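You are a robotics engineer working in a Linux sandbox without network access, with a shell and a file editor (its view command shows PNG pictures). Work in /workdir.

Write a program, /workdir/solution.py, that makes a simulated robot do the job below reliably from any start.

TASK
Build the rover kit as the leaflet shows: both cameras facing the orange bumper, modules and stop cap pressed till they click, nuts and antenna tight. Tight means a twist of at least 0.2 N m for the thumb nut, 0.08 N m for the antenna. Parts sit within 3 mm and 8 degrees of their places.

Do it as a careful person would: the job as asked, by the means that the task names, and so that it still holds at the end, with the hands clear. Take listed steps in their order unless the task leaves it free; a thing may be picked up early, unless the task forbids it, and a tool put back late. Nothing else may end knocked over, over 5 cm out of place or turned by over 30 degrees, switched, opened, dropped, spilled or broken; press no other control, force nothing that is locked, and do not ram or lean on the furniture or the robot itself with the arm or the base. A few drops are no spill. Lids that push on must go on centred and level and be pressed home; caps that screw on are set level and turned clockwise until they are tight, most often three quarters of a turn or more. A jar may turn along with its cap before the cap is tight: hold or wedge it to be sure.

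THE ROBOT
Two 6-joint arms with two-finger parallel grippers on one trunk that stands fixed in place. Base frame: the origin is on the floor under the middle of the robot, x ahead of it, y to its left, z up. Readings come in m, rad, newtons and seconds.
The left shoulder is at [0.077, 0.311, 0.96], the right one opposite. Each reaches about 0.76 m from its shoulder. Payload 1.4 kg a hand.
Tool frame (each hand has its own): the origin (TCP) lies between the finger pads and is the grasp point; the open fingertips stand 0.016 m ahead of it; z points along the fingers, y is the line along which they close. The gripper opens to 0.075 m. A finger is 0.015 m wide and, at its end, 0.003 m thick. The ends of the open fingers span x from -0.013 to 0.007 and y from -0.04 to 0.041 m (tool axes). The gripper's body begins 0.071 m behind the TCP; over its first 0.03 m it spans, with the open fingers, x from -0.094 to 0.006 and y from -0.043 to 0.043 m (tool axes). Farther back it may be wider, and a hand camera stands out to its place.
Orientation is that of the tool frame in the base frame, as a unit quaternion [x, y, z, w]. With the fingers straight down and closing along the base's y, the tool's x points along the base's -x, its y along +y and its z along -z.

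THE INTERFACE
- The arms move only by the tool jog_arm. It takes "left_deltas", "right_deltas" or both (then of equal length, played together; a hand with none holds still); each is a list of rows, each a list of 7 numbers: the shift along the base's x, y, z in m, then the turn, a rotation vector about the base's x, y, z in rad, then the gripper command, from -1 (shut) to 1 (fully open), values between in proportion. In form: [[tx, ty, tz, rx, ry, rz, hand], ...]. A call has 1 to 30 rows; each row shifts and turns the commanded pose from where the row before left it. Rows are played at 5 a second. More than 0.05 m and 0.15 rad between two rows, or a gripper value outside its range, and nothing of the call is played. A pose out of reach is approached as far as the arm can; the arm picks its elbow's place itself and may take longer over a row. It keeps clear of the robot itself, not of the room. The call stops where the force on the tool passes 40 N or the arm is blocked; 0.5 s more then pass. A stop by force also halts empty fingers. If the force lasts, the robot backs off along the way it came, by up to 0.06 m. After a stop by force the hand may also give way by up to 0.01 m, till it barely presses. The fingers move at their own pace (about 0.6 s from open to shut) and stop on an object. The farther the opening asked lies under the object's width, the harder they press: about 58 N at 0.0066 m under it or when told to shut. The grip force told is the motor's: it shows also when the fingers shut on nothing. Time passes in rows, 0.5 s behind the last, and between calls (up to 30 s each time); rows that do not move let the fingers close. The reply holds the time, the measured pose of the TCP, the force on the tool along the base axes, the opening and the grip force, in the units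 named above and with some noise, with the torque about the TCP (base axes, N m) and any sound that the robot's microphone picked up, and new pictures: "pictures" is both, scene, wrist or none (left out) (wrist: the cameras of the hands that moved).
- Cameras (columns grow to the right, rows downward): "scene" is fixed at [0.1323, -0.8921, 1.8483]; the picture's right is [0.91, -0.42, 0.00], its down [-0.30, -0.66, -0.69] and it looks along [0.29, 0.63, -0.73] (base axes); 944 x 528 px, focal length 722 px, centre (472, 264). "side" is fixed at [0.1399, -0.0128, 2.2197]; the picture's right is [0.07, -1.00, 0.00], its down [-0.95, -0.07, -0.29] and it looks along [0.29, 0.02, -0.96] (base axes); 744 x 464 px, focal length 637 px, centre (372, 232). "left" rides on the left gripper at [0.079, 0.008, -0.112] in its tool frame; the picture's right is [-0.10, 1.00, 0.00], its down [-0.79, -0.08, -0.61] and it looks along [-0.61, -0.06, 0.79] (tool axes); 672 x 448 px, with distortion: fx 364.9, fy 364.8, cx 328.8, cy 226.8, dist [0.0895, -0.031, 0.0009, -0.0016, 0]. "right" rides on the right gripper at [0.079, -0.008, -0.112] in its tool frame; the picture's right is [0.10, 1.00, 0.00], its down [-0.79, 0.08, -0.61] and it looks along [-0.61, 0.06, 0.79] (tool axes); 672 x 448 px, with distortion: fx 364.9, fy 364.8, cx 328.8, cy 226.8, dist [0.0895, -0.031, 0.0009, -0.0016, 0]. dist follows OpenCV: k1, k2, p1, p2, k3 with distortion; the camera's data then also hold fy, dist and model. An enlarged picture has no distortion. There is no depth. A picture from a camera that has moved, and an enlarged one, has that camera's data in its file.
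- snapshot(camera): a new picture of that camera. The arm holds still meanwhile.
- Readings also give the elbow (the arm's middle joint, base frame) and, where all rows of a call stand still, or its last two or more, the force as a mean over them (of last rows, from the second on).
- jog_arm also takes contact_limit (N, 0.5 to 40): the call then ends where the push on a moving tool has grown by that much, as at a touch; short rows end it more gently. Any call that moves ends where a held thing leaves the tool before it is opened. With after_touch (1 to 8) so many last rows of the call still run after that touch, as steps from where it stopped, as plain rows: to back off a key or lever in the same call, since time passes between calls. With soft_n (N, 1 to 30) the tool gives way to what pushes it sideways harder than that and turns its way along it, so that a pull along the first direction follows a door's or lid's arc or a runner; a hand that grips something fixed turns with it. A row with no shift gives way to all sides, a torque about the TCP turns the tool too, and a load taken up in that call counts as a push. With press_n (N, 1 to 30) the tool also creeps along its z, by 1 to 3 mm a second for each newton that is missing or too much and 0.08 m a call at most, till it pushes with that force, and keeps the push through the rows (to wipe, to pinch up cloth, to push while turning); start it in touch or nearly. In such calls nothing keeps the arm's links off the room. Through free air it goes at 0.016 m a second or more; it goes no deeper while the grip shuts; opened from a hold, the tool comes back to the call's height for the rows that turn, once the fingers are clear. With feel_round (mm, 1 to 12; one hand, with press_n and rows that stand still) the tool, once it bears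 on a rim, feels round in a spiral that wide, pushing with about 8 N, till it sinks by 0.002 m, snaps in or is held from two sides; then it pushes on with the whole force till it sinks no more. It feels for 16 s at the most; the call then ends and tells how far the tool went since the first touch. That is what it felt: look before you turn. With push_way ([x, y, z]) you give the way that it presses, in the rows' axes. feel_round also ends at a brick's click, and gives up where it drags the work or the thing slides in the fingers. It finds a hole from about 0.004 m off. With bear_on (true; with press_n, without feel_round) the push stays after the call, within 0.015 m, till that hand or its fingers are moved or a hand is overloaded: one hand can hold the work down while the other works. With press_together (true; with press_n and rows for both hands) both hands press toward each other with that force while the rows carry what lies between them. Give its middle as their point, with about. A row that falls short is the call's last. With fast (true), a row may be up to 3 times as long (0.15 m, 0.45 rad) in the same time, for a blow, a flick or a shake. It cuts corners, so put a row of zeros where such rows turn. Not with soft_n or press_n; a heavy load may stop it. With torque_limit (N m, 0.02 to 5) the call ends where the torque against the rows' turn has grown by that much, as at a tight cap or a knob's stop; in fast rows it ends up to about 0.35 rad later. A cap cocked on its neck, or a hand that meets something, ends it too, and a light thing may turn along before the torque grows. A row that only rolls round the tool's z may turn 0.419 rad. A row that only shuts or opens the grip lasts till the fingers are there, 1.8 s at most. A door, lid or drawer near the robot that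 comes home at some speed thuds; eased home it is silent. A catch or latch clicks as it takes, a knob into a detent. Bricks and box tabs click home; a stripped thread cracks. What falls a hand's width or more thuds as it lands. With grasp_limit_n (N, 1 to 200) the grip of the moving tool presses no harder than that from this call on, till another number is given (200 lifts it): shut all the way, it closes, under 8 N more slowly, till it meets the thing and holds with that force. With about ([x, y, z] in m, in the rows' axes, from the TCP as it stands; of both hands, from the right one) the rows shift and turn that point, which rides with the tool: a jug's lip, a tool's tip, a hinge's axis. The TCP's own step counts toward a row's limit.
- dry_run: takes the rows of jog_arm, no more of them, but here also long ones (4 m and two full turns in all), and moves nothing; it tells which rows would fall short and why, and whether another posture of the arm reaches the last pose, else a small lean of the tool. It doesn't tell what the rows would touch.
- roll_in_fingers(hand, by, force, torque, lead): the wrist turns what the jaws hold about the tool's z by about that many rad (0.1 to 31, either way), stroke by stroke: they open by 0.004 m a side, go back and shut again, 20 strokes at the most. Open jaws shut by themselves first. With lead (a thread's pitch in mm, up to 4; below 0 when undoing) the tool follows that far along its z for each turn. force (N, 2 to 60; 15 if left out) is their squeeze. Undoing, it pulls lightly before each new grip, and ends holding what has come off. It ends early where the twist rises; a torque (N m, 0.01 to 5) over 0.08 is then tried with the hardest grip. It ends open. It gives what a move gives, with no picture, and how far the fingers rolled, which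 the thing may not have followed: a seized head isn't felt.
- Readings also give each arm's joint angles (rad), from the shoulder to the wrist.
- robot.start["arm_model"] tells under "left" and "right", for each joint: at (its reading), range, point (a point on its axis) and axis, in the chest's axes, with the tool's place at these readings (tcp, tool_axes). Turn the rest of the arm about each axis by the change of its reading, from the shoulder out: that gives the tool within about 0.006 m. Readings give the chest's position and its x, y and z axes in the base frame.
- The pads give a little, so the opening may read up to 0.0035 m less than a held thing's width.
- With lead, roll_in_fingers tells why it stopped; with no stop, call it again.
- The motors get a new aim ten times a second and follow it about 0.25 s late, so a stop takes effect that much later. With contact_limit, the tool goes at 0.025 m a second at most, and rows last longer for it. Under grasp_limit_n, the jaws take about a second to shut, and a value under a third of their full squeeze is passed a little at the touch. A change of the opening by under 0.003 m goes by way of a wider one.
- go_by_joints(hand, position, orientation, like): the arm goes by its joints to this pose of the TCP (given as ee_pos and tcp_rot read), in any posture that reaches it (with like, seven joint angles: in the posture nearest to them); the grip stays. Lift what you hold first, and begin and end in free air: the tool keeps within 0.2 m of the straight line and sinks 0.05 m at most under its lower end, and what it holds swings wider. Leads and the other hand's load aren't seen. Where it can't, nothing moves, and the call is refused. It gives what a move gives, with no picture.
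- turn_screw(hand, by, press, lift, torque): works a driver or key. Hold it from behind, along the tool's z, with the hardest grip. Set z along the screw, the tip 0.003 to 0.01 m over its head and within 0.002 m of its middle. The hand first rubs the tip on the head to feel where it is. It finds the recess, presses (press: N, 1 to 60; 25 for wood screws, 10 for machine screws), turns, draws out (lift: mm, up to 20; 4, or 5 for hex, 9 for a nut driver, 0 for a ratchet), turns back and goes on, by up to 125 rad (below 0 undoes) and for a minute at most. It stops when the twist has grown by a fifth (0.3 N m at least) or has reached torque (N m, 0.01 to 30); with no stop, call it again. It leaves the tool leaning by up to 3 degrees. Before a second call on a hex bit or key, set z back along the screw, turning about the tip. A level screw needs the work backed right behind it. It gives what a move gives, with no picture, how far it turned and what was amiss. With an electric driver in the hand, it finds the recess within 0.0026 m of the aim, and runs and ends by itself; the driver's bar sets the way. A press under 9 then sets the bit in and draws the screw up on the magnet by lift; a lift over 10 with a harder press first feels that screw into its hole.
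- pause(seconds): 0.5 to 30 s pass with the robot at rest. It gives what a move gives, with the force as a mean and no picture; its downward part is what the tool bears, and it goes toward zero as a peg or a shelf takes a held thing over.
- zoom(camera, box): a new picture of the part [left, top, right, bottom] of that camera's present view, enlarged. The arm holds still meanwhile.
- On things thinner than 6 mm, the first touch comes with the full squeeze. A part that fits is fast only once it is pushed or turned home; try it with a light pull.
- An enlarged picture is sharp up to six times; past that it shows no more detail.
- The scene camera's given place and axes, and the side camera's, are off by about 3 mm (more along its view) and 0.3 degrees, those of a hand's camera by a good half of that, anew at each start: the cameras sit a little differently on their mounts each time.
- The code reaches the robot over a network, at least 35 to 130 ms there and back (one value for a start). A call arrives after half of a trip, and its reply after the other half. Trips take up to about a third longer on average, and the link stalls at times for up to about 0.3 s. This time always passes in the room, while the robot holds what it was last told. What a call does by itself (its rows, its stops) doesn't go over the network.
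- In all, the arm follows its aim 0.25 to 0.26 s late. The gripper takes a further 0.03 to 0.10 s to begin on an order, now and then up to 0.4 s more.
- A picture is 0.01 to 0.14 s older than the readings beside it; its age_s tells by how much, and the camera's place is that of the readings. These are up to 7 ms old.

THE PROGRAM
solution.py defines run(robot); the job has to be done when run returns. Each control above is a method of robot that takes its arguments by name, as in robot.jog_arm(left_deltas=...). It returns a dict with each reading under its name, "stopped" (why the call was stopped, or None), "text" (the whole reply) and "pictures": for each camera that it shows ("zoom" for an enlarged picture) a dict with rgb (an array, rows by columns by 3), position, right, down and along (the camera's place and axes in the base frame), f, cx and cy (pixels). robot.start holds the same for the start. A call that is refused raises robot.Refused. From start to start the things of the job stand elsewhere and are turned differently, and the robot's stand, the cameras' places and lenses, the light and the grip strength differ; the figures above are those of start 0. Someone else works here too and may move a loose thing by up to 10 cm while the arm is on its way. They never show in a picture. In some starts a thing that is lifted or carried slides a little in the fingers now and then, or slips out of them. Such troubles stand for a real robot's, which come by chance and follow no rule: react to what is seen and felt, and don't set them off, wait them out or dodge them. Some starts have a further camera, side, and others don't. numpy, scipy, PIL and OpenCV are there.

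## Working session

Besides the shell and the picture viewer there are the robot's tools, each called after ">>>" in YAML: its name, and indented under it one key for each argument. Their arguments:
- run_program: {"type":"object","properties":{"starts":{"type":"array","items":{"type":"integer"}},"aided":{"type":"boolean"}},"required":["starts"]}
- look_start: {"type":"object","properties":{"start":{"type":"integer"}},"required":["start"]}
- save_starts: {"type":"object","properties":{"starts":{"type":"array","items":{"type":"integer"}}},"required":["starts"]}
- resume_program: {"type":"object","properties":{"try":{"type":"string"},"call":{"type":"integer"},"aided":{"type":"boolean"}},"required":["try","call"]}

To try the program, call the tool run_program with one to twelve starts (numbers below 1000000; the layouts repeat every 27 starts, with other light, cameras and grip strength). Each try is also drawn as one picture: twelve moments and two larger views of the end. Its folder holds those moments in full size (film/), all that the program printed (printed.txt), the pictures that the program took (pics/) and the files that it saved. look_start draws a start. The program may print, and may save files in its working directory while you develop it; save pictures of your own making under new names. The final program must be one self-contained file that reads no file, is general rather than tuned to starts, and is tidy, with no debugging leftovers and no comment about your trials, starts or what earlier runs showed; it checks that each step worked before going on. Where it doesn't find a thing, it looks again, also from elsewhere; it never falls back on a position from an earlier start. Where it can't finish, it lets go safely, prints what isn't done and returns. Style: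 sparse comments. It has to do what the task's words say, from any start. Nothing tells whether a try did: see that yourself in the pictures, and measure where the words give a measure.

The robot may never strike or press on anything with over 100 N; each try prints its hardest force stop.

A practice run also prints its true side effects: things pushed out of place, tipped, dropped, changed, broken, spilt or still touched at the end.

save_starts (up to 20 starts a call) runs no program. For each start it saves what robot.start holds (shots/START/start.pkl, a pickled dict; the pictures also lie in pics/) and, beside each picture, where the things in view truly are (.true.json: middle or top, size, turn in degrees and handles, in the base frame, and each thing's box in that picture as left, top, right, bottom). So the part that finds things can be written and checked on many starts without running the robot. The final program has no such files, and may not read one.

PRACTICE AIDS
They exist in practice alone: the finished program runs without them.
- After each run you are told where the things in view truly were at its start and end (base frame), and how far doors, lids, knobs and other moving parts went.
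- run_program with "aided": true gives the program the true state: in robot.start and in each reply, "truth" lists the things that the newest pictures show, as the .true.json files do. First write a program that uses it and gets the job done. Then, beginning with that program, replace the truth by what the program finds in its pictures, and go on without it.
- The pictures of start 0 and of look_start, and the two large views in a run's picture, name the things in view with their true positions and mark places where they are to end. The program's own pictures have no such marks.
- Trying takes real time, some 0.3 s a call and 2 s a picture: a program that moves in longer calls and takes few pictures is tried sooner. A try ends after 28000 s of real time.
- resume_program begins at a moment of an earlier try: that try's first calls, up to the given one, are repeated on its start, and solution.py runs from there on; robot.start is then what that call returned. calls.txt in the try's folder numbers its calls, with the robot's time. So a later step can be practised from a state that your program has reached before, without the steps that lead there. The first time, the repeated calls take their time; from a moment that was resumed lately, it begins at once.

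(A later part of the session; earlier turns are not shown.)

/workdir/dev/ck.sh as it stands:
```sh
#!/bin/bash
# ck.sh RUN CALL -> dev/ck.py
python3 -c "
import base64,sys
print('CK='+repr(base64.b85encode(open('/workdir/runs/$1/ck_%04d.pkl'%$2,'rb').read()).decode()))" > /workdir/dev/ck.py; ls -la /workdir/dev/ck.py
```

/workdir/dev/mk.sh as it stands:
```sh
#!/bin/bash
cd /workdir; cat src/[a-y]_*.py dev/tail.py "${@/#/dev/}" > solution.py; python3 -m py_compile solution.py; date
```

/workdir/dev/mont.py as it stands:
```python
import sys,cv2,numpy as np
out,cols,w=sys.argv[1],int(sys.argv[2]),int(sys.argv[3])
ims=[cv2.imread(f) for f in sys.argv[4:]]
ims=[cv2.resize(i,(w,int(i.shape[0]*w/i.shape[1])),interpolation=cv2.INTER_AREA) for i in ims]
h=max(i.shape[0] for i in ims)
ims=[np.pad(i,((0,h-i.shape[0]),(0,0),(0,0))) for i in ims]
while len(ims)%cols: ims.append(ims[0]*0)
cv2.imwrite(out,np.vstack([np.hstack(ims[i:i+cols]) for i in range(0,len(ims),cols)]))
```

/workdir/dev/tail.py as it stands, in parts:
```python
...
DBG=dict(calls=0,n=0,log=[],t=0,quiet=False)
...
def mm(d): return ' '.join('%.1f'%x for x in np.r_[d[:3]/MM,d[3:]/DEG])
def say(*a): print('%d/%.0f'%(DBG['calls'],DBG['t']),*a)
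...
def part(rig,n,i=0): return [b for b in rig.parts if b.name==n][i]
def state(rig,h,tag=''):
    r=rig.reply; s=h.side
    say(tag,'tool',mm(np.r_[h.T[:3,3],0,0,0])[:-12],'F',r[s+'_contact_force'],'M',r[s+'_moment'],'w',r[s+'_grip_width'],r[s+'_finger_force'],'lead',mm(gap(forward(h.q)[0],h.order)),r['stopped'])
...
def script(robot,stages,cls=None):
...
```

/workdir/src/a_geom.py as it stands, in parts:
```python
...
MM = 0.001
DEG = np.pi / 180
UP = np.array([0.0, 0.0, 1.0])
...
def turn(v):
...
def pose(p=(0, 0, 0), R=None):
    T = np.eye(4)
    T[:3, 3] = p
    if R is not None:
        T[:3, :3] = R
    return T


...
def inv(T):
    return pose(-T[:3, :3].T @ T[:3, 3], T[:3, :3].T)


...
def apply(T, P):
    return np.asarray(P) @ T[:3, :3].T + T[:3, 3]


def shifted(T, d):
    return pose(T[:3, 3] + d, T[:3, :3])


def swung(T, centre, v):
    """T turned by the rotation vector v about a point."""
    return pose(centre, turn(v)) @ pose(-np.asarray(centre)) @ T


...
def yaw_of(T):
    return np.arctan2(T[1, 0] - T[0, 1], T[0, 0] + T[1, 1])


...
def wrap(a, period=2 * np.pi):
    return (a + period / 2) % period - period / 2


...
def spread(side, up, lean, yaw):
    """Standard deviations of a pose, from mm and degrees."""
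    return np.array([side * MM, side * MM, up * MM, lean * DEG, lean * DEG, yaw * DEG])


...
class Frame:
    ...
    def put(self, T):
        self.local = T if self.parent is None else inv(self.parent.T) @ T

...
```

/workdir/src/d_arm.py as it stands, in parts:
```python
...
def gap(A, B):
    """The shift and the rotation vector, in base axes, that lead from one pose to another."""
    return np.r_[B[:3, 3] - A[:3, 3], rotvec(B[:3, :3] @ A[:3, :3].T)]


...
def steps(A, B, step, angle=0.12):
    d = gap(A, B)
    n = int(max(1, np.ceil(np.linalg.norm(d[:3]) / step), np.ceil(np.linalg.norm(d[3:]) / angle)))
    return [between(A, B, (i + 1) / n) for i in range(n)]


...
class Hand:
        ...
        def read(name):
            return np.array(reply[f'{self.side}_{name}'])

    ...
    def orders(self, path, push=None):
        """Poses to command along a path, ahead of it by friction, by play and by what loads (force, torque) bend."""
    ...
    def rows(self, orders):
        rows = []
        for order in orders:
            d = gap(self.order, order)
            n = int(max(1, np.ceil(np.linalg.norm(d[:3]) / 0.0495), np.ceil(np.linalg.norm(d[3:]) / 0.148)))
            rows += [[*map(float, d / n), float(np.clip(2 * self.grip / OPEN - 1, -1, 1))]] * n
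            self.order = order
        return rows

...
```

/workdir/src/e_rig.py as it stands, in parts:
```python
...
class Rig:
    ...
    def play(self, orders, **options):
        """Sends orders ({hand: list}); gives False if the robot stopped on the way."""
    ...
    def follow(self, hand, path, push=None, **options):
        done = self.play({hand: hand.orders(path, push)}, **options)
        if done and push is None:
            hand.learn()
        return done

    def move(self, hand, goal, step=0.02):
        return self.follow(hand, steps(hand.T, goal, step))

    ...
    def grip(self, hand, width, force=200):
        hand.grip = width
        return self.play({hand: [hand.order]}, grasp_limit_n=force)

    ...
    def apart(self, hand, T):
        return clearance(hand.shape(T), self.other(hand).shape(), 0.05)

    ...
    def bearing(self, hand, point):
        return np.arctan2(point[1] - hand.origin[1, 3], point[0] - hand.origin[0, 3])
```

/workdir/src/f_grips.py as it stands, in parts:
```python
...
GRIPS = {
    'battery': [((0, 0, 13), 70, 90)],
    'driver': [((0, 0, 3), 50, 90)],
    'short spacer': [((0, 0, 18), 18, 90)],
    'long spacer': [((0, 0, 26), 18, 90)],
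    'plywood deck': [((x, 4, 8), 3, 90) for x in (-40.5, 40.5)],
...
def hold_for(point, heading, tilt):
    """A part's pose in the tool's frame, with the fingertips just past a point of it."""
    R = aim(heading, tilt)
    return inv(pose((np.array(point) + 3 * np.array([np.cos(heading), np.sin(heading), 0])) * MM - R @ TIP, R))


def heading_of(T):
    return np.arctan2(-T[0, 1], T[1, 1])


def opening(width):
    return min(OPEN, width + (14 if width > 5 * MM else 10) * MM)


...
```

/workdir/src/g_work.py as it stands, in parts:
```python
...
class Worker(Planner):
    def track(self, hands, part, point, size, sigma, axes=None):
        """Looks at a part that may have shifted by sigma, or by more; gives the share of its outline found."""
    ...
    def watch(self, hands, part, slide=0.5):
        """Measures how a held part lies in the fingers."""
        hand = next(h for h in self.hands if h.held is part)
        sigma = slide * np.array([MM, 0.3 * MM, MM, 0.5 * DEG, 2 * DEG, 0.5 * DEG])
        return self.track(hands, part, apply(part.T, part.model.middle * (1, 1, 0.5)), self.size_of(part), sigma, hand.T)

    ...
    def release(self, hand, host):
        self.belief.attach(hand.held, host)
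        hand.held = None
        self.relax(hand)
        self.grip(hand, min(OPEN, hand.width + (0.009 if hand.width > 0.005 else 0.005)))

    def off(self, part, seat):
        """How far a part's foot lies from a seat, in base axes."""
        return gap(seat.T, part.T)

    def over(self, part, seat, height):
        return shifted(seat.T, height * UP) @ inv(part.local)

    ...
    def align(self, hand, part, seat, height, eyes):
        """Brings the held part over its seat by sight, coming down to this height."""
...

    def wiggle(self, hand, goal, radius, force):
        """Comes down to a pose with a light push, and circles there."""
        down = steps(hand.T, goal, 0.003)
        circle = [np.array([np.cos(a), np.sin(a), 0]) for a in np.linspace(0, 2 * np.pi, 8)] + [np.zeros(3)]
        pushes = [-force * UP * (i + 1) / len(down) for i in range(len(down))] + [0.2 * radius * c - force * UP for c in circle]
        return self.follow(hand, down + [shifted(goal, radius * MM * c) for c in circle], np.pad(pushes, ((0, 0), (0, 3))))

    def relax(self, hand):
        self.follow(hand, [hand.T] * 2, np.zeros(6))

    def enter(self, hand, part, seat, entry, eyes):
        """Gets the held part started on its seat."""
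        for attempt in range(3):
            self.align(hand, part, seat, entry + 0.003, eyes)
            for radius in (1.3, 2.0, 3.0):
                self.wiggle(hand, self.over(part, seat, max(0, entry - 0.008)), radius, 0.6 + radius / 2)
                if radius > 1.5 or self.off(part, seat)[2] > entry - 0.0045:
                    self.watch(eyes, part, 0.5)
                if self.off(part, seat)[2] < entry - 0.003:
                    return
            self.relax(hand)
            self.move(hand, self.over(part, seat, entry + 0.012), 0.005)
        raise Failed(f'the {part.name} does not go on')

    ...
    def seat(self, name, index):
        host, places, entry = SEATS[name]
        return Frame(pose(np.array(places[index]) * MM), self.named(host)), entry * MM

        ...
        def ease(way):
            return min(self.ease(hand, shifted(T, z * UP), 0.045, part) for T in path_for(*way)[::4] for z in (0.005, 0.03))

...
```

```bash
cd /workdir/runs; awk '/checkpoint driver/,/checkpoint battery/' 012_start3/printed.txt | cut -c1-170; awk '/checkpoint stereo/,/checkpoint shift2/' 012_start3/printed.txt | cut -c1-170;  awk '/checkpoint driver/,/checkpoint s0/' 012_start7/printed.txt | cut -c1-170
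```

```text
25/43 ==== checkpoint driver
25/43 PLAN driver 1.00 left tilt 44 head 14 0.2s
26/50     l move n 13 err 0.3 -0.3 -0.4 0.0 -0.2 -0.0 w 63.6
27/50   track v[27] x1 drive 0.87/78 | moved 0.5 -0.7 0.0 -0.0 -0.0 0.3
28/52     l move n 3 err 0.5 -0.3 0.9 0.0 -0.2 -0.0 w 63.6
29/53     l move n 3 err -1.2 -1.1 -0.8 -0.2 0.4 -0.1 w 63.6
30/54     l move n 1 err -1.3 -0.8 -0.8 -0.2 0.4 -0.2 w 63.6
31/55     l move n 1 err -0.3 1.2 0.2 0.1 0.1 0.3 w 63.6
32/56     l grip w 48.8 60.3
33/58     l move n 4 err 2.0 0.9 2.2 0.2 -0.1 0.0 w 48.8
34/60     r move n 4 err -0.6 -0.1 -0.2 0.0 -0.1 -0.2 w 23.6
35/68     l move n 19 err 2.4 2.9 1.6 0.1 -0.1 0.5 w 48.8
37/68   track v[36, 37] x1 base 0.75/564 drive 0.70/111 | moved -1.4 -2.6 -0.2 -0.1 0.0 -0.2 | off 1.0 0.3 27.9 -0.0 -0.1 0.3
38/70     l move n 4 err 0.3 0.0 0.5 0.1 -0.4 0.1 w 48.8
40/70   track v[39, 40] x1 base 0.72/564 drive 0.66/129 | moved 0.3 0.6 -0.2 -0.1 -0.0 -0.1 | off 0.7 0.6 12.8 0.0 -0.4 0.1
41/72     l move n 1 err -0.4 -0.7 -0.3 -0.2 0.3 -0.2 w 48.8
42/73     l move n 1 err 0.1 -1.1 0.1 -0.0 -0.2 -0.1 w 48.8
43/74     l move n 1 err 0.8 -1.1 3.6 -0.1 -0.1 -0.0 w 48.8
44/78     l move n 14 err 3.3 -2.3 7.1 -0.5 -1.3 -0.3 push [ 0.   0.  -1.2] F [-1.3, 0.7, 2.4] w 48.8
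46/78   track v[45, 46] x3 base 0.74/529 drive 0.64/128 | moved 1.1 1.7 -0.2 -0.3 -0.5 0.2 | off 4.7 -0.8 7.0 -0.8 -1.9 -0.1
47/84     l move n 12 err 4.3 -1.0 7.5 -0.5 -1.0 0.1 push [ 0.   0.  -1.6] F [4.9, -1.8, 2.2] w 48.8
49/84   track v[48, 49] x3 base 0.75/518 drive 0.64/122 | moved -0.0 -0.1 -0.6 -0.0 0.3 -0.0 | off 4.6 -1.2 6.9 -0.5 -0.7 0.1
50/90     l move n 12 err 4.9 -2.9 7.1 -0.7 -1.8 -0.1 push [ 0.   0.  -2.1] F [3.7, -1.6, 2.9] w 48.8
52/90   track v[51, 52] x1 base 0.73/520 drive 0.66/123 | moved -0.2 -0.1 -0.1 -0.0 0.1 -0.0 | off 5.3 -3.3 7.0 -0.8 -1.7 -0.2
53/92     l move n 2 err 0.4 -0.1 0.6 -0.1 -0.6 0.1 push [0. 0. 0.] F [-4.0, 1.9, 0.3] w 48.8
54/93     l move n 3 err -0.5 0.2 -2.1 -0.1 -0.0 -0.1 w 48.8
56/93   track v[55, 56] x1 base 0.76/558 drive 0.70/129 | moved -0.7 -0.6 -0.6 0.3 0.3 -0.2 | off -1.2 -0.5 15.8 0.3 0.3 -0.3
57/95     l move n 1 err 0.4 0.8 0.2 -0.0 -0.1 0.1 w 48.8
59/95   track v[58, 59] x1 base 0.75/568 drive 0.66/130 | moved -0.0 0.0 0.3 -0.0 0.1 -0.0 | off 0.4 0.8 13.0 -0.0 -0.0 0.1
60/97     l move n 1 err -1.4 0.8 -2.6 0.2 0.4 0.1 w 48.8
61/98     l move n 1 err 1.4 -0.4 1.9 0.1 -0.4 -0.2 w 48.8
62/98     l move n 1 err -0.7 0.4 -1.5 0.1 0.1 0.0 w 48.8
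63/101     l move n 12 err 2.6 -1.7 7.2 -0.6 -1.1 -0.0 push [ 0.   0.  -1.2] F [3.9, -3.1, 2.8] w 48.8
65/101   track v[64, 65] x3 base 0.74/541 drive 0.79/129 | moved 1.1 3.7 -0.7 0.4 -0.2 0.2 | off 4.0 1.8 6.6 -0.2 -1.3 0.1
66/108     l move n 12 err 3.5 0.3 7.2 -0.3 -0.9 0.2 push [ 0.   0.  -1.6] F [6.9, -2.0, 0.9] w 48.8
68/108   track v[67, 68] x1 base 0.73/534 drive 0.81/124 | moved -0.1 0.1 -0.6 0.2 0.2 -0.0 | off 3.7 0.3 6.6 -0.2 -0.6 0.2
69/111     l move n 12 err 3.4 -1.3 6.5 -0.3 -1.4 0.1 push [ 0.   0.  -2.1] F [-0.2, 0.1, 2.8] w 48.8
71/111   track v[70, 71] x1 base 0.74/530 drive 0.81/129 | moved 0.4 0.1 0.1 -0.1 -0.1 -0.1 | off 4.2 -1.3 6.6 -0.4 -1.4 -0.1
72/113     l move n 2 err -0.2 0.1 1.1 -0.0 -0.2 0.1 push [0. 0. 0.] F [-8.2, 3.7, 1.0] w 48.8
73/114     l move n 3 err -0.8 -0.8 0.5 -0.2 -0.0 0.1 w 48.8
75/114   track v[74, 75] x1 base 0.76/557 drive 0.82/129 | moved -0.7 -0.9 -0.3 0.1 0.5 -0.0 | off -1.5 -1.7 18.6 -0.1 0.4 0.0
76/116     l move n 2 err -1.2 0.0 -1.9 0.1 -0.0 -0.2 w 48.8
78/116   track v[77, 78] x1 base 0.75/572 drive 0.83/132 | moved 0.2 0.0 0.2 -0.0 0.0 0.1 | off -1.0 0.1 10.8 0.1 0.0 -0.1
79/118     l move n 1 err 0.9 0.2 1.6 -0.3 -0.1 0.3 w 48.8
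80/119     l move n 1 err -0.2 1.5 -1.3 0.2 -0.1 0.0 w 48.8
81/120     l move n 1 err -0.6 0.4 0.5 -0.2 0.2 0.1 w 48.8
82/123     l move n 13 err 0.3 0.7 1.3 0.1 -0.2 0.0 push [ 0.   0.  -1.2] F [5.3, -3.1, 0.1] w 48.8
83/125    >> jog_arm ['heard: snap']
83/125     l move n 3 err -0.9 -0.8 -1.4 0.2 0.2 -0.0 push [ 0  0 -2] F [-10.0, 5.3, 2.1] w 48.8
84/126     l move n 2 err 0.2 -0.1 1.3 -0.1 -0.1 -0.0 push [0. 0. 0.] F [-0.4, 1.4, 1.7] w 48.8
85/127     l grip w 57.8 0.0
86/129     l move n 4 err -0.2 -1.3 0.8 -0.2 0.1 -0.3 w 57.8
88/129   track v[87, 88] x1 base 0.76/515 drive 0.84/163 | moved 0.8 0.8 1.5 -0.2 -0.1 -0.1 | off -0.2 0.1 0.1 -0.0 0.1 -0.1
88/129 ==== checkpoint battery
195/299 ==== checkpoint stereo
195/299 PLAN stereo camera 0.98 right tilt 44 head 95 0.2s
196/303     r move n 8 err -0.5 0.5 -0.5 0.0 0.0 0.2 w 37.7
197/303   track v[197] x1 base 0.55/197 stere 0.73/110 | moved 0.2 0.7 0.0 -0.0 0.0 0.0
198/305     r move n 2 err -0.7 -0.3 -0.3 -0.1 0.4 0.0 w 37.7
199/306     r move n 3 err -0.4 -0.2 0.3 -0.0 0.0 -0.1 w 37.7
200/308     r grip w 23.3 60.4
201/309     r move n 4 err 0.2 0.1 -0.7 0.0 0.1 0.1 w 23.3
202/312     l move n 8 err -0.4 -0.7 0.2 -0.4 0.3 0.3 w 6.8
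203/319     r move n 16 err -2.2 -1.1 -0.2 -0.2 0.2 0.1 w 23.3
205/319   track v[204, 205] x1 base 0.75/318 stere 0.78/267 | moved -1.7 -1.1 -0.6 -0.3 -0.5 -0.1 | off -3.9 -2.2 26.2 -0.4 -0.4 0.0
206/322     r move n 3 err 0.4 0.2 0.5 -0.3 -0.2 0.1 w 23.3
208/322   track v[207, 208] x1 base 0.74/402 batte 0.41/15 stere 0.77/274 | moved -1.0 -0.0 0.5 0.1 -0.2 -0.1 | off -0.5 0.1 14.1 -0.2 -0.3 0.0
209/327     r move n 14 err 0.0 2.0 1.6 0.3 -0.0 0.1 push [ 0.   0.  -1.2] F [3.1, 0.1, -0.8] w 23.3
210/328     r move n 3 err 0.4 -0.7 0.7 0.0 -0.3 -0.0 push [ 0  0 -2] F [3.5, 1.0, 1.6] w 23.3
211/329     r move n 3 err -0.2 -1.5 -2.9 -0.3 0.0 -0.1 push [ 0  0 -4] F [-0.8, -1.0, 1.9] w 23.3
212/330     r move n 3 err -0.2 -1.1 -4.3 -0.4 0.2 -0.2 push [ 0  0 -7] F [0.2, -0.6, 6.5] w 23.3
213/332     r move n 2 err 0.9 1.4 1.9 0.5 -0.1 -0.1 push [0. 0. 0.] F [-1.8, -1.6, 2.4] w 23.3
214/333     r grip w 32.1 0.1
215/334     r move n 4 err 0.0 0.4 -2.8 -0.1 0.1 0.1 w 32.1
217/334   track v[216, 217] x2 base 0.73/407 stere 0.78/320 | moved 1.1 1.2 5.7 0.3 -0.7 0.0 | off 0.8 -0.1 1.3 -0.2 -0.5 -0.1
217/334 ==== checkpoint shift2
25/41 ==== checkpoint driver
25/41 PLAN driver 1.00 left tilt 44 head 27 0.2s
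26/48     l move n 15 err -0.3 -0.8 -0.2 -0.2 0.0 -0.2 w 63.7
27/48   track v[27] x1 drive 0.87/78 | moved 0.1 -0.1 0.0 0.0 0.0 -0.3
28/49     l move n 2 err -0.7 0.1 -0.8 -0.1 0.1 0.0 w 63.7
29/50     l move n 3 err -1.5 0.1 -0.6 -0.1 0.2 0.2 w 63.7
30/51     l move n 1 err 1.9 0.7 0.8 0.0 -0.3 -0.0 w 63.7
31/52     l move n 1 err -2.1 -1.1 -2.0 0.2 0.4 0.0 w 63.7
32/53     l grip w 49.3 50.0
33/55     l move n 4 err 1.3 0.6 1.2 0.1 -0.2 0.1 w 49.3
34/57     r move n 6 err -0.1 -1.0 -0.1 -0.1 -0.1 0.2 w 23.4
35/63     l move n 18 err 1.6 3.1 2.1 -0.2 -0.2 0.7 w 49.3
37/63   track v[36, 37] x1 base 0.78/608 drive 0.81/116 | moved -1.8 -2.6 -0.2 0.3 -0.3 0.0 | off -0.2 0.4 28.4 0.1 -0.5 0.7
38/66     l move n 4 err -0.4 -0.1 -0.5 -0.0 0.1 -0.0 w 49.3
40/66   track v[39, 40] x1 base 0.71/581 top d 0.09/17 drive 0.82/121 | moved 0.9 0.6 0.1 -0.0 -0.2 0.3 | off 0.5 0.5 12.0 -0.1 -0.1 0.3
41/67     l move n 1 err -0.2 0.4 -0.2 -0.1 0.1 0.1 w 49.3
42/71     l move n 13 err 4.5 -1.4 7.5 -0.3 -1.1 -0.2 push [ 0.   0.  -1.2] F [9.2, -3.9, 0.3] w 49.3
44/71   track v[43, 44] x1 base 0.62/554 drive 0.77/119 | moved 0.1 -0.1 -0.2 0.2 0.2 0.1 | off 5.0 -1.6 7.4 -0.1 -0.9 -0.0
45/74     l move n 12 err 4.1 -2.3 6.3 -0.1 -0.9 -0.1 push [ 0.   0.  -1.6] F [3.3, -2.3, 3.0] w 49.3
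47/74   track v[46, 47] x1 base 0.69/553 drive 0.82/119 | moved 0.8 0.7 0.4 0.0 -0.2 0.2 | off 5.2 -1.7 6.8 -0.1 -1.1 0.1
48/78     l move n 12 err 4.5 -2.7 6.5 -0.5 -1.4 -0.2 push [ 0.   0.  -2.1] F [2.8, -1.6, 0.0] w 49.3
50/78   track v[49, 50] x1 base 0.70/551 top d 0.17/13 drive 0.83/118 | moved 0.9 1.1 0.1 0.1 -0.1 0.2 | off 5.8 -1.7 6.7 -0.4 -1.5 0.0
51/80     l move n 2 err 0.7 -0.2 1.0 -0.1 -0.4 -0.1 push [0. 0. 0.] F [3.2, -2.1, -0.6] w 49.3
52/81     l move n 3 err 0.0 -0.7 -1.5 -0.1 -0.1 -0.1 w 49.3
54/81   track v[53, 54] x1 base 0.78/582 drive 0.79/119 | moved -0.3 0.7 -0.7 0.2 0.4 0.2 | off -0.3 -0.1 16.3 0.2 0.4 0.2
55/82     l move n 1 err 0.2 -1.0 1.7 -0.1 -0.1 -0.3 w 49.3
57/82   track v[56, 57] x1 base 0.78/583 drive 0.81/119 | moved 0.7 0.7 0.5 0.0 -0.0 0.2 | off 0.9 -0.5 14.8 -0.1 -0.2 -0.1
58/84     l move n 2 err -0.2 0.2 -0.6 -0.0 -0.1 -0.0 w 49.3
59/87     l move n 12 err -0.7 1.2 -0.4 0.2 0.1 0.2 push [ 0.   0.  -1.2] F [-8.1, 4.1, 0.0] w 49.3
60/88     l move n 3 err -0.7 0.3 -1.6 0.4 0.5 -0.3 push [ 0  0 -2] F [-6.1, 3.2, 0.8] w 49.3
61/90    >> jog_arm ['heard: snap']
61/90     l move n 3 err -1.1 0.4 -2.3 0.4 0.3 -0.2 push [ 0  0 -4] F [0.3, -0.2, 3.4] w 49.3
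62/90    >> jog_arm ['heard: pop']
62/90     l move n 2 err 0.4 -0.5 0.9 -0.1 -0.1 -0.0 push [0. 0. 0.] F [-0.5, 1.2, -0.7] w 49.3
63/92     l grip w 58.1 0.0
64/93     l move n 4 err 1.0 -1.2 0.1 -0.1 0.0 -0.1 w 58.1
66/93   track v[65, 66] x1 base 0.67/522 drive 0.81/149 | moved 0.6 -2.5 2.6 -0.5 -0.4 -0.1 | off -0.6 -2.0 0.3 -0.1 -0.1 -0.3
66/93 ==== checkpoint battery
66/93 PLAN battery 1.00 left tilt 44 head 16 0.2s
67/100     l move n 15 err -0.0 -0.4 1.5 0.1 0.1 -0.2 w 75.2
68/100   track v[68] x1 batte 0.78/119 | moved 0.5 -0.5 -0.0 -0.0 0.0 -0.4
69/102     l move n 3 err -1.5 1.3 -0.1 0.2 -0.0 0.3 w 75.2
70/102     l move n 1 err -0.1 0.6 0.7 0.2 0.1 0.1 w 75.2
71/103     l move n 3 err 0.4 0.5 -0.0 0.2 -0.0 0.0 w 75.2
72/105     l grip w 69.3 50.0
73/106     l move n 4 err 0.2 -2.0 0.1 -0.4 -0.1 -0.3 w 69.3
74/110     l move n 13 err 1.6 3.4 -0.2 0.2 -0.1 0.3 w 69.3
76/110   track v[75, 76] x1 base 0.74/847 batte 0.76/170 rack 0.41/36 | moved -0.1 -1.4 -0.3 -0.3 -1.4 -0.4 | off 1.7 2.2 28.0 -0.1 -1.5 -0.1
77/112     l move n 3 err -1.1 -0.4 -0.4 -0.0 0.2 -0.1 w 69.3
79/112   track v[78, 79] x1 base 0.75/683 batte 0.79/174 | moved 1.0 1.6 0.1 0.1 -0.1 0.2 | off -0.2 1.2 14.1 0.1 0.0 0.1
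80/114     l move n 1 err -0.3 -0.3 0.1 -0.0 -0.0 -0.1 w 69.3
82/114   track v[81, 82] x1 base 0.75/732 batte 0.78/176 | moved 0.9 0.9 0.6 0.1 -0.1 0.1 | off 0.7 0.6 15.2 0.0 -0.2 0.1
83/116     l move n 1 err -0.8 0.7 -1.0 0.0 0.1 -0.1 w 69.3
84/116     l move n 1 err 0.4 0.7 -0.1 0.2 0.2 0.2 w 69.3
85/117     l move n 1 err 0.9 -0.1 0.3 0.1 -0.0 -0.2 w 69.3
86/120     l move n 13 err 0.3 -0.8 -0.6 -0.0 0.1 -0.1 push [ 0.   0.  -1.2] F [1.8, -0.1, -1.4] w 69.3
87/121     l move n 3 err -0.0 -0.6 -1.1 -0.2 -0.0 0.1 push [ 0  0 -2] F [1.1, -0.6, 3.4] w 69.3
88/122     l move n 2 err 0.0 -0.2 0.3 -0.1 -0.2 -0.0 push [0. 0. 0.] F [-0.1, 0.2, -1.9] w 69.3
89/123     l grip w 75.4 0.1
90/125     l move n 4 err 1.2 -1.1 0.3 -0.1 -0.1 -0.0 w 75.4
92/125   track v[91, 92] x1 base 0.77/714 batte 0.80/140 | moved 0.2 0.3 0.5 0.4 -0.3 -0.1 | off 0.2 -0.4 -0.6 0.2 -0.3 -0.0
92/125 ==== checkpoint s0
```

```bash
cd /workdir; python3 - <<'E'
import re
p='src/d_arm.py'; s=open(p).read()
s=s.replace('''        rows = []
        for order in orders:
            d = gap(self.order, order)
''','''        """Rows for a list of poses to command; a number among them sets the grip."""
        rows = []
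        for order in orders:
            if np.isscalar(order):
                self.grip, order = order, self.order
            d = gap(self.order, order)
''')
open(p,'w').write(s)
p='src/g_work.py'; s=open(p).read()
old=s[s.index('    def wiggle('):s.index('    def relax(')]
new='''    def wiggle(self, hand, goal, radius, force):
        """Comes down to a pose, pushes lightly and circles there."""
        down = steps(hand.T, goal, 0.002) + [goal]
        circle = [s * np.array([np.cos(a), np.sin(a), 0]) for s, a in zip(np.linspace(0.5, 1.1, 10), np.arange(10))] + [np.zeros(3)]
        pushes = [np.zeros(3)] * len(down) + [0.2 * radius * c - force * min(1, (i + 1) / 4) * UP for i, c in enumerate(circle)]
        return self.follow(hand, down + [shifted(goal, radius * MM * c) for c in circle], np.pad(pushes, ((0, 0), (0, 3))))

'''
s=s.replace(old,new)
s=s.replace("self.wiggle(hand, self.over(part, seat, max(0, entry - 0.008)), radius, 0.6 + radius / 2)","self.wiggle(hand, self.over(part, seat, entry - MM), radius, 1.0 + radius / 3)")
open(p,'w').write(s)
E
cat > dev/e10.py <<'E'
def tool_at(part,T,heading,tilt):
    point=GRIPS[part.name][0][0]
    return pose(T[:3,3])@inv(hold_for(point,heading,tilt))
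def swing(rig,hand,part,T,tilts):
    best=(0,0,0)
    wide=opening(GRIPS[part.name][0][1]*MM)
    for tilt in tilts:
        hs=rig.bearing(hand,T[:3,3])+np.radians(np.arange(-90,91,5)); run=[]
        for h in hs:
            G=tool_at(part,T,h,tilt)
            run=run+[h] if rig.ease(hand,G,wide,part,0.3)>0.3 and rig.apart(hand,G)>0.02 else []
            if run and run[-1]-run[0]>best[1]-best[0]+0.01: best=(run[0],run[-1],tilt)
    return best
def thread(rig):
    R=rig.right; b=R.held; seat,entry=rig.seat('nut',1); DBG['seat']=seat
    lo,hi,tilt=swing(rig,R,b,seat.T,[np.arccos(-(inv(b.local))[2,2])]); say('swing',lo/DEG,hi/DEG,tilt/DEG)
    d=wrap(hi-heading_of(R.T))
    seat.put(pose(seat.T[:3,3],turn(UP*wrap(yaw_of(b.T)+d-yaw_of(seat.T)))@seat.T[:3,:3]))
    rig.move(R,rig.over(b,seat,entry+0.008),0.005)
    rig.align(R,b,seat,entry+0.003,rig.hands)
    rig.wiggle(R,rig.over(b,seat,entry-MM),1.3,1.5); rig.watch(rig.hands,b,0.3)
    z=rig.off(b,seat)[2]; G=rig.over(b,seat,z); c=seat.T[:3,3]
    n=int((hi-lo)/0.1)+1
    rig.follow(R,[swung(G,c,-(hi-lo)*(i+1)/n*UP) for i in range(n)],np.array([0,0,-1.5,0,0,0])); state(rig,R,'first'); rig.watch(rig.hands,b,0.3)
    rig.release(R,seat.parent)
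    def see():
        rig.track(rig.hands,b,apply(b.T,b.model.middle),0.09,spread(0.5,1,1,0))
    see()
    lo,hi,tilt=swing(rig,R,b,seat.T,np.radians([44,48,52])); say('swing',lo/DEG,hi/DEG,tilt/DEG)
    n=int((hi-lo)/0.14)+1
    for k in range(14):
        T=shifted(seat.T,rig.off(b,seat)[2]*UP)
        arc=[tool_at(b,T,h,tilt) for h in np.linspace(lo,hi,n+1)]
        back=R.orders(steps(R.T,arc[0],0.005)[:-1]+arc[1:]+arc[-1:]); fore=R.orders(arc[::-1][1:],np.array([0,0,-0.7,0,0,0]))
        rig.play({R:[0.038]+back+[0.0]+fore},grasp_limit_n=8); say('lag',mm(gap(arc[0],R.T))); state(rig,R,'stroke %d'%k)
        if k<4 or k%2: see()
STAGES=[('end',thread),('x',lambda r:0)]
def run(robot): script(robot,STAGES)
E
dev/ck.sh 012_start0 332; dev/mk.sh ck.py e10.py
```

```text
-rw-r--r-- 1 agent agent 269645 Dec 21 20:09 /workdir/dev/ck.py
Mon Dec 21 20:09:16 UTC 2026
```

>>> resume_program:
  try: "012_start0"
  call: 332

```text
start 0: the program ran to its end; ended at 644 s after 54 calls; force stops 0; side effects: rv top is still touched; picture: runs/013_start0/film.png
truly, at the start (base frame, m): rover base middle [0.635, 0.035, 0.82], turned -88.0 degrees; short spacer middle [0.468, 0.217, 0.766], turned -91.0 degrees; long spacer middle [0.466, 0.083, 0.773], turned -91.0 degrees; short spacer middle [0.467, 0.173, 0.766], turned -91.0 degrees; long spacer middle [0.465, 0.038, 0.773], turned -91.0 degrees; short spacer middle [0.466, 0.128, 0.766], turned -91.0 degrees; long spacer middle [0.464, -0.007, 0.773], turned -91.0 degrees; plywood deck middle [0.694, 0.268, 0.764], turned -87.0 degrees; top deck middle [0.677, -0.204, 0.767], turned -89.0 degrees; rover battery middle [0.482, 0.305, 0.753], turned -94.0 degrees; rover computer middle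 [0.611, 0.434, 0.753], turned -78.0 degrees; camera mast middle [0.462, -0.105, 0.799], turned -91.0 degrees; motor driver middle [0.517, 0.421, 0.752], turned -72.0 degrees; stereo camera middle [0.451, -0.23, 0.753], turned -113.0 degrees; thumb nut middle [0.466, -0.328, 0.748], turned 163.0 degrees; thumb nut middle [0.514, -0.376, 0.748], turned -170.0 degrees
truly, at the end (base frame, m): rover base middle [0.603, 0.038, 0.82], turned -52.0 degrees; short spacer middle [0.665, 0.087, 0.808], turned -53.0 degrees; long spacer middle [0.665, 0.086, 0.856], turned -82.0 degrees; short spacer middle [0.632, -0.033, 0.808], turned -59.0 degrees; long spacer middle [0.632, -0.033, 0.856], turned -81.0 degrees; short spacer middle [0.54, 0.083, 0.808], turned -38.0 degrees; long spacer middle [0.541, 0.083, 0.856], turned -78.0 degrees; plywood deck middle [0.603, 0.039, 0.834], turned -52.0 degrees; top deck middle [0.606, 0.048, 0.905], turned -45.0 degrees; rover battery middle [0.576, 0.017, 0.803], turned -52.0 degrees; rover computer middle [0.619, 0.051, 0.844], turned -53.0 degrees; camera mast middle [0.462, -0.105, 0.799], turned -91.0 degrees; motor driver middle [0.627, 0.057, 0.803], turned -52.0 degrees; stereo camera middle [0.553, 0.0, 0.845], turned -52.0 degrees; thumb nut middle [0.644, 0.007, 0.914], turned -142.0 degrees; thumb nut middle [0.514, -0.376, 0.748], turned -170.0 degrees
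 -37.4 925.0 F [-1.0, 0.2, -0.5] M [0.04, -0.01, -0.02] w 0.0381 0.0 lead -13.6 6.8 -9.1 1.1 1.6 -83.7 None
378/637 lag 4.4 -7.2 1.8 -0.3 -0.2 84.5
378/637 stroke 11 tool 633.3 -38.1 924.7 F [-1.4, -0.7, 0.7] M [0.01, -0.04, -0.03] w 0.0381 0.0 lead -12.0 7.3 -8.6 1.4 1.3 -84.3 None
380/637   track v[379, 380] x3 base 0.29/51 top d 0.13/457 nut 0.39/109 | moved -3.5 -0.1 5.0 -3.2 -5.9 0.5 | off 3.8 5.3 22.8 -3.6 -3.1 -59.0
382/642 lag 3.6 -7.6 -2.5 -0.7 -0.9 86.2
382/642 stroke 12 tool 632.5 -38.5 925.3 F [0.5, 0.3, 2.5] M [-0.08, -0.02, -0.11] w 0.0381 0.1 lead -10.4 7.8 -4.3 1.8 2.0 -86.0 None
384/644 lag 1.3 -6.9 -2.2 -0.6 -1.0 87.2
384/644 stroke 13 tool 630.2 -37.8 925.5 F [-0.4, -0.7, 1.0] M [-0.02, -0.01, -0.08] w 0.0381 0.0 lead -8.1 7.1 -4.4 1.7 2.1 -86.9 None
386/644   track v[385, 386] x3 base 0.29/48 top d 0.13/437 nut 0.33/118 | moved 0.2 -0.1 -0.0 -0.5 -0.1 -0.0 | off 4.1 5.2 22.8 -4.0 -3.5 -59.0
386/644 ==== checkpoint x
386/644 wall {'jog_arm': 387, 'zoom': 54} cpu 34
```

```bash
cd /workdir/runs/013_start0; grep -v '^ *$' printed.txt | cut -c1-190; tail -n +330 calls.txt | head -70 | tr '\n' ';'
```

```text
332/0 ==== checkpoint end
332/0 swing -4.995655290194498 55.004344709805494 44.47008625746768
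333/526     r move n 5 err -2.1 -1.6 -0.6 0.0 -0.0 -0.3 w 24.1
335/526   track v[334, 335] x1 base 0.25/57 top d 0.14/362 nut 0.70/104 | moved -0.4 1.2 -0.0 -0.2 0.2 0.2 | off -2.5 -0.5 21.4 -0.2 0.2 -0.1
336/528     r move n 1 err -2.6 -0.8 -1.7 -0.3 0.5 -0.2 w 24.1
338/528   track v[337, 338] x1 base 0.30/58 top d 0.12/372 nut 0.76/104 | moved 0.6 -0.3 2.3 0.3 -0.4 -0.1 | off -2.2 -1.2 20.6 -0.0 0.1 -0.2
339/529     r move n 1 err -0.7 0.1 3.1 0.5 -0.1 0.2 w 24.1
340/530     r move n 1 err -0.3 -0.2 3.6 0.3 -0.2 0.0 w 24.1
341/534     r move n 16 err 2.5 0.4 6.7 0.5 -1.0 0.0 push [ 0.   0.  -1.5] F [0.5, 0.8, 3.3] w 24.1
343/534   track v[342, 343] x1 base 0.17/63 top d 0.11/386 nut 0.75/103 | moved -0.0 0.1 0.6 0.4 -0.2 -0.1 | off 2.9 0.7 20.3 0.8 -1.2 -0.0
344/537     r move n 11 err -1.4 3.6 -1.3 0.5 -0.2 0.4 push [ 0.   0.  -1.5] F [-1.2, -1.0, 2.5] w 24.1
344/537 first tool 629.0 -29.2 923.9 F [-1.2, -1.0, 2.5] M [0.08, -0.08, 0.1] w 0.0241 58.2 lead -2.4 -5.2 -11.3 -1.5 1.9 -0.2 None
346/537   track v[345, 346] x1 base 0.26/42 top d 0.14/289 nut 0.76/99 | moved -0.2 -0.7 1.1 0.0 -0.1 0.0 | off -1.6 3.2 20.1 0.7 -0.0 -59.6
347/539     r move n 2 err 0.8 0.2 0.5 -0.0 -0.2 -0.1 push [0. 0. 0.] F [0.7, -0.1, 0.3] w 24.1
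348/540     r grip w 33.0 0.1
350/540   track v[349, 350] x3 base 0.28/42 top d 0.15/258 nut 0.77/115 | moved -0.5 -0.3 -1.2 -2.9 -7.3 0.2 | off -2.1 2.8 18.9 1.8 -8.1 -59.3
350/540 swing -14.995043334789909 70.00495666521009 52.0
351/550 lag 0.8 3.2 -0.4 0.1 -0.1 0.3
351/550 stroke 0 tool 629.7 -27.7 923.4 F [-1.0, -0.4, -0.3] M [0.0, -0.01, 0.06] w 0.0257 4.9 lead -1.3 -3.1 -7.9 -0.8 1.0 -0.2 None
353/550   track v[352, 353] x2 base 0.16/42 top d 0.09/263 nut 0.77/104 | moved 2.9 0.8 1.1 1.0 3.7 -0.0 | off 0.8 3.6 20.0 0.8 -4.3 -59.4
354/559 lag 0.2 4.1 -1.2 0.2 -0.0 0.5
354/559 stroke 1 tool 629.1 -26.8 923.7 F [-3.1, -2.8, -0.7] M [0.06, -0.06, 0.07] w 0.0245 7.2 lead -0.8 -4.1 -7.1 -0.8 1.0 -0.4 None
356/559   track v[355, 356] x1 base 0.15/42 top d 0.11/254 nut 0.70/95 | moved 0.8 0.4 0.6 1.0 2.4 0.0 | off 1.6 4.0 20.6 0.5 -1.6 -59.4
357/566 lag 1.3 6.2 1.3 0.8 -0.5 0.6
357/566 stroke 2 tool 630.2 -24.7 926.8 F [-8.7, -6.0, -0.2] M [0.06, -0.05, 0.06] w 0.0237 9.8 lead -2.5 -4.8 -9.6 -1.4 1.5 -0.4 None
359/566   track v[358, 359] x3 base 0.09/41 top d 0.10/248 nut 0.76/125 | moved 3.9 1.4 -0.2 -0.2 5.4 -0.0 | off 5.5 5.4 20.4 -2.5 3.3 -59.4
360/578 lag 0.3 8.6 0.4 1.0 -0.4 0.8
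360/578 stroke 3 tool 629.2 -22.3 925.7 F [4.8, 5.0, 1.9] M [0.0, 0.06, 0.1] w 0.0237 12.0 lead -0.8 -8.6 -8.7 -1.7 1.4 -0.7 None
362/578   track v[361, 362] x2 base 0.09/42 top d 0.12/249 nut 0.74/116 | moved 2.1 1.2 -0.1 1.2 -0.7 -0.1 | off 7.6 6.6 20.3 -1.0 3.2 -59.4
363/587 lag 0.7 6.7 1.6 0.5 -0.7 0.6
363/587 stroke 4 tool 629.6 -24.2 926.8 F [-5.2, -6.1, -0.9] M [0.06, -0.04, 0.07] w 0.0237 5.0 lead -2.4 -4.2 -10.0 -1.2 1.7 -0.2 None
364/594 lag 1.1 6.6 1.5 0.5 -0.3 0.5
364/594 stroke 5 tool 630.0 -24.3 926.7 F [-7.2, -5.7, -0.5] M [0.07, -0.05, 0.07] w 0.0237 6.1 lead -2.8 -4.2 -9.9 -1.2 1.2 -0.1 None
366/594   track v[365, 366] x1 base 0.09/40 top d 0.11/248 nut 0.69/124 | moved -0.4 -0.8 -0.4 0.3 0.9 0.0 | off 7.1 5.7 19.9 -1.3 4.2 -59.4
367/602 lag 2.7 7.4 3.2 0.8 -0.9 0.6
367/602 stroke 6 tool 631.6 -23.5 928.0 F [5.4, 3.7, 1.7] M [-0.06, 0.04, 0.06] w 0.0237 5.5 lead -4.3 -5.2 -11.6 -1.5 1.9 -0.2 None
368/610 lag 0.5 7.0 0.5 0.7 -0.3 0.9
368/610 stroke 7 tool 629.4 -23.9 925.3 F [3.6, 2.2, 0.3] M [0.05, 0.05, 0.02] w 0.0234 9.1 lead -1.6 -5.8 -8.9 -1.4 1.3 -0.7 None
370/610   track v[369, 370] x3 base 0.08/42 top d 0.12/254 nut 0.57/100 | moved 0.0 0.1 -0.3 -1.2 0.8 0.1 | off 7.2 5.8 19.6 -2.8 4.3 -59.4
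371/622 lag 0.0 4.1 -2.2 -0.3 0.1 0.4
371/622 stroke 8 tool 628.9 -26.8 922.3 F [-7.8, -6.2, -0.3] M [0.01, -0.03, 0.11] w 0.0001 10.5 lead -1.7 -1.8 -6.1 -0.4 0.8 -0.0 None
372/629 lag 6.4 -5.5 -1.5 0.5 -0.2 82.8
372/629 stroke 9 tool 635.3 -36.4 923.0 F [-1.3, -2.1, 0.3] M [0.0, 0.02, 0.07] w 0.0001 44.6 lead -13.5 6.0 -5.8 0.6 1.3 -82.6 None
374/629   track v[373, 374] x3 base 0.14/53 top d 0.17/417 nut 0.37/112 | moved 0.1 -0.4 -1.7 -0.9 0.2 0.1 | off 7.3 5.4 17.9 -3.7 4.0 -59.3
376/635 lag 6.0 -6.5 2.2 0.0 -0.5 83.9
376/635 stroke 10 tool 634.9 -37.4 925.0 F [-1.0, 0.2, -0.5] M [0.04, -0.01, -0.02] w 0.0381 0.0 lead -13.6 6.8 -9.1 1.1 1.6 -83.7 None
378/637 lag 4.4 -7.2 1.8 -0.3 -0.2 84.5
378/637 stroke 11 tool 633.3 -38.1 924.7 F [-1.4, -0.7, 0.7] M [0.01, -0.04, -0.03] w 0.0381 0.0 lead -12.0 7.3 -8.6 1.4 1.3 -84.3 None
380/637   track v[379, 380] x3 base 0.29/51 top d 0.13/457 nut 0.39/109 | moved -3.5 -0.1 5.0 -3.2 -5.9 0.5 | off 3.8 5.3 22.8 -3.6 -3.1 -59.0
382/642 lag 3.6 -7.6 -2.5 -0.7 -0.9 86.2
382/642 stroke 12 tool 632.5 -38.5 925.3 F [0.5, 0.3, 2.5] M [-0.08, -0.02, -0.11] w 0.0381 0.1 lead -10.4 7.8 -4.3 1.8 2.0 -86.0 None
384/644 lag 1.3 -6.9 -2.2 -0.6 -1.0 87.2
384/644 stroke 13 tool 630.2 -37.8 925.5 F [-0.4, -0.7, 1.0] M [-0.02, -0.01, -0.08] w 0.0381 0.0 lead -8.1 7.1 -4.4 1.7 2.1 -86.9 None
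386/644   track v[385, 386] x3 base 0.29/48 top d 0.13/437 nut 0.33/118 | moved 0.2 -0.1 -0.0 -0.5 -0.1 -0.0 | off 4.1 5.2 22.8 -4.0 -3.5 -59.0
386/644 ==== checkpoint x
386/644 wall {'jog_arm': 387, 'zoom': 54} cpu 34
330 522.4 s zoom;331 522.5 s zoom;332 523.9 s jog_arm;333 526.0 s jog_arm;334 526.0 s zoom;335 526.1 s zoom;336 527.6 s jog_arm;337 527.6 s zoom;338 527.7 s zoom;339 529.1 s jog_arm;340 529.9 s jog_arm;341 533.7 s jog_arm;342 533.8 s zoom;343 533.9 s zoom;344 537.3 s jog_arm;345 537.4 s zoom;346 537.5 s zoom;347 538.9 s jog_arm;348 539.9 s jog_arm;349 540.0 s zoom;350 540.1 s zoom;351 550.3 s jog_arm;352 550.3 s zoom;353 550.4 s zoom;354 558.7 s jog_arm;355 558.7 s zoom;356 558.8 s zoom;357 566.4 s jog_arm;358 566.5 s zoom;359 566.6 s zoom;360 577.7 s jog_arm;361 577.8 s zoom;362 577.9 s zoom;363 586.9 s jog_arm;364 593.9 s jog_arm;365 594.0 s zoom;366 594.1 s zoom;367 602.2 s jog_arm;368 609.8 s jog_arm;369 609.9 s zoom;370 610.0 s zoom;371 622.5 s jog_arm;372 628.7 s jog_arm;373 628.8 s zoom;374 628.8 s zoom;375 634.1 s jog_arm;376 634.9 s jog_arm;377 636.0 s jog_arm;378 636.7 s jog_arm;379 636.8 s zoom;380 636.9 s zoom;381 641.5 s jog_arm;382 642.3 s jog_arm;383 643.4 s jog_arm;384 644.1 s jog_arm;385 644.2 s zoom;386 644.3 s zoom;
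```

```bash
cd /workdir/runs/013_start0; python3 ../../dev/mont.py /tmp/m.png 2 672 ../012_start0/v0330.jpg ../012_start0/v0331.jpg v0334.jpg v0335.jpg; ls
```

```text
calls.txt
ck_0332.pkl
ck_0386.pkl
film
film.png
log.pkl
pics
printed.txt
solution.py
v0334.jpg
v0335.jpg
v0337.jpg
v0338.jpg
v0342.jpg
v0343.jpg
v0345.jpg
v0346.jpg
v0349.jpg
v0350.jpg
v0352.jpg
v0353.jpg
v0355.jpg
v0356.jpg
v0358.jpg
v0359.jpg
v0361.jpg
v0362.jpg
v0365.jpg
v0366.jpg
v0369.jpg
v0370.jpg
v0373.jpg
v0374.jpg
v0379.jpg
v0380.jpg
v0385.jpg
v0386.jpg
```

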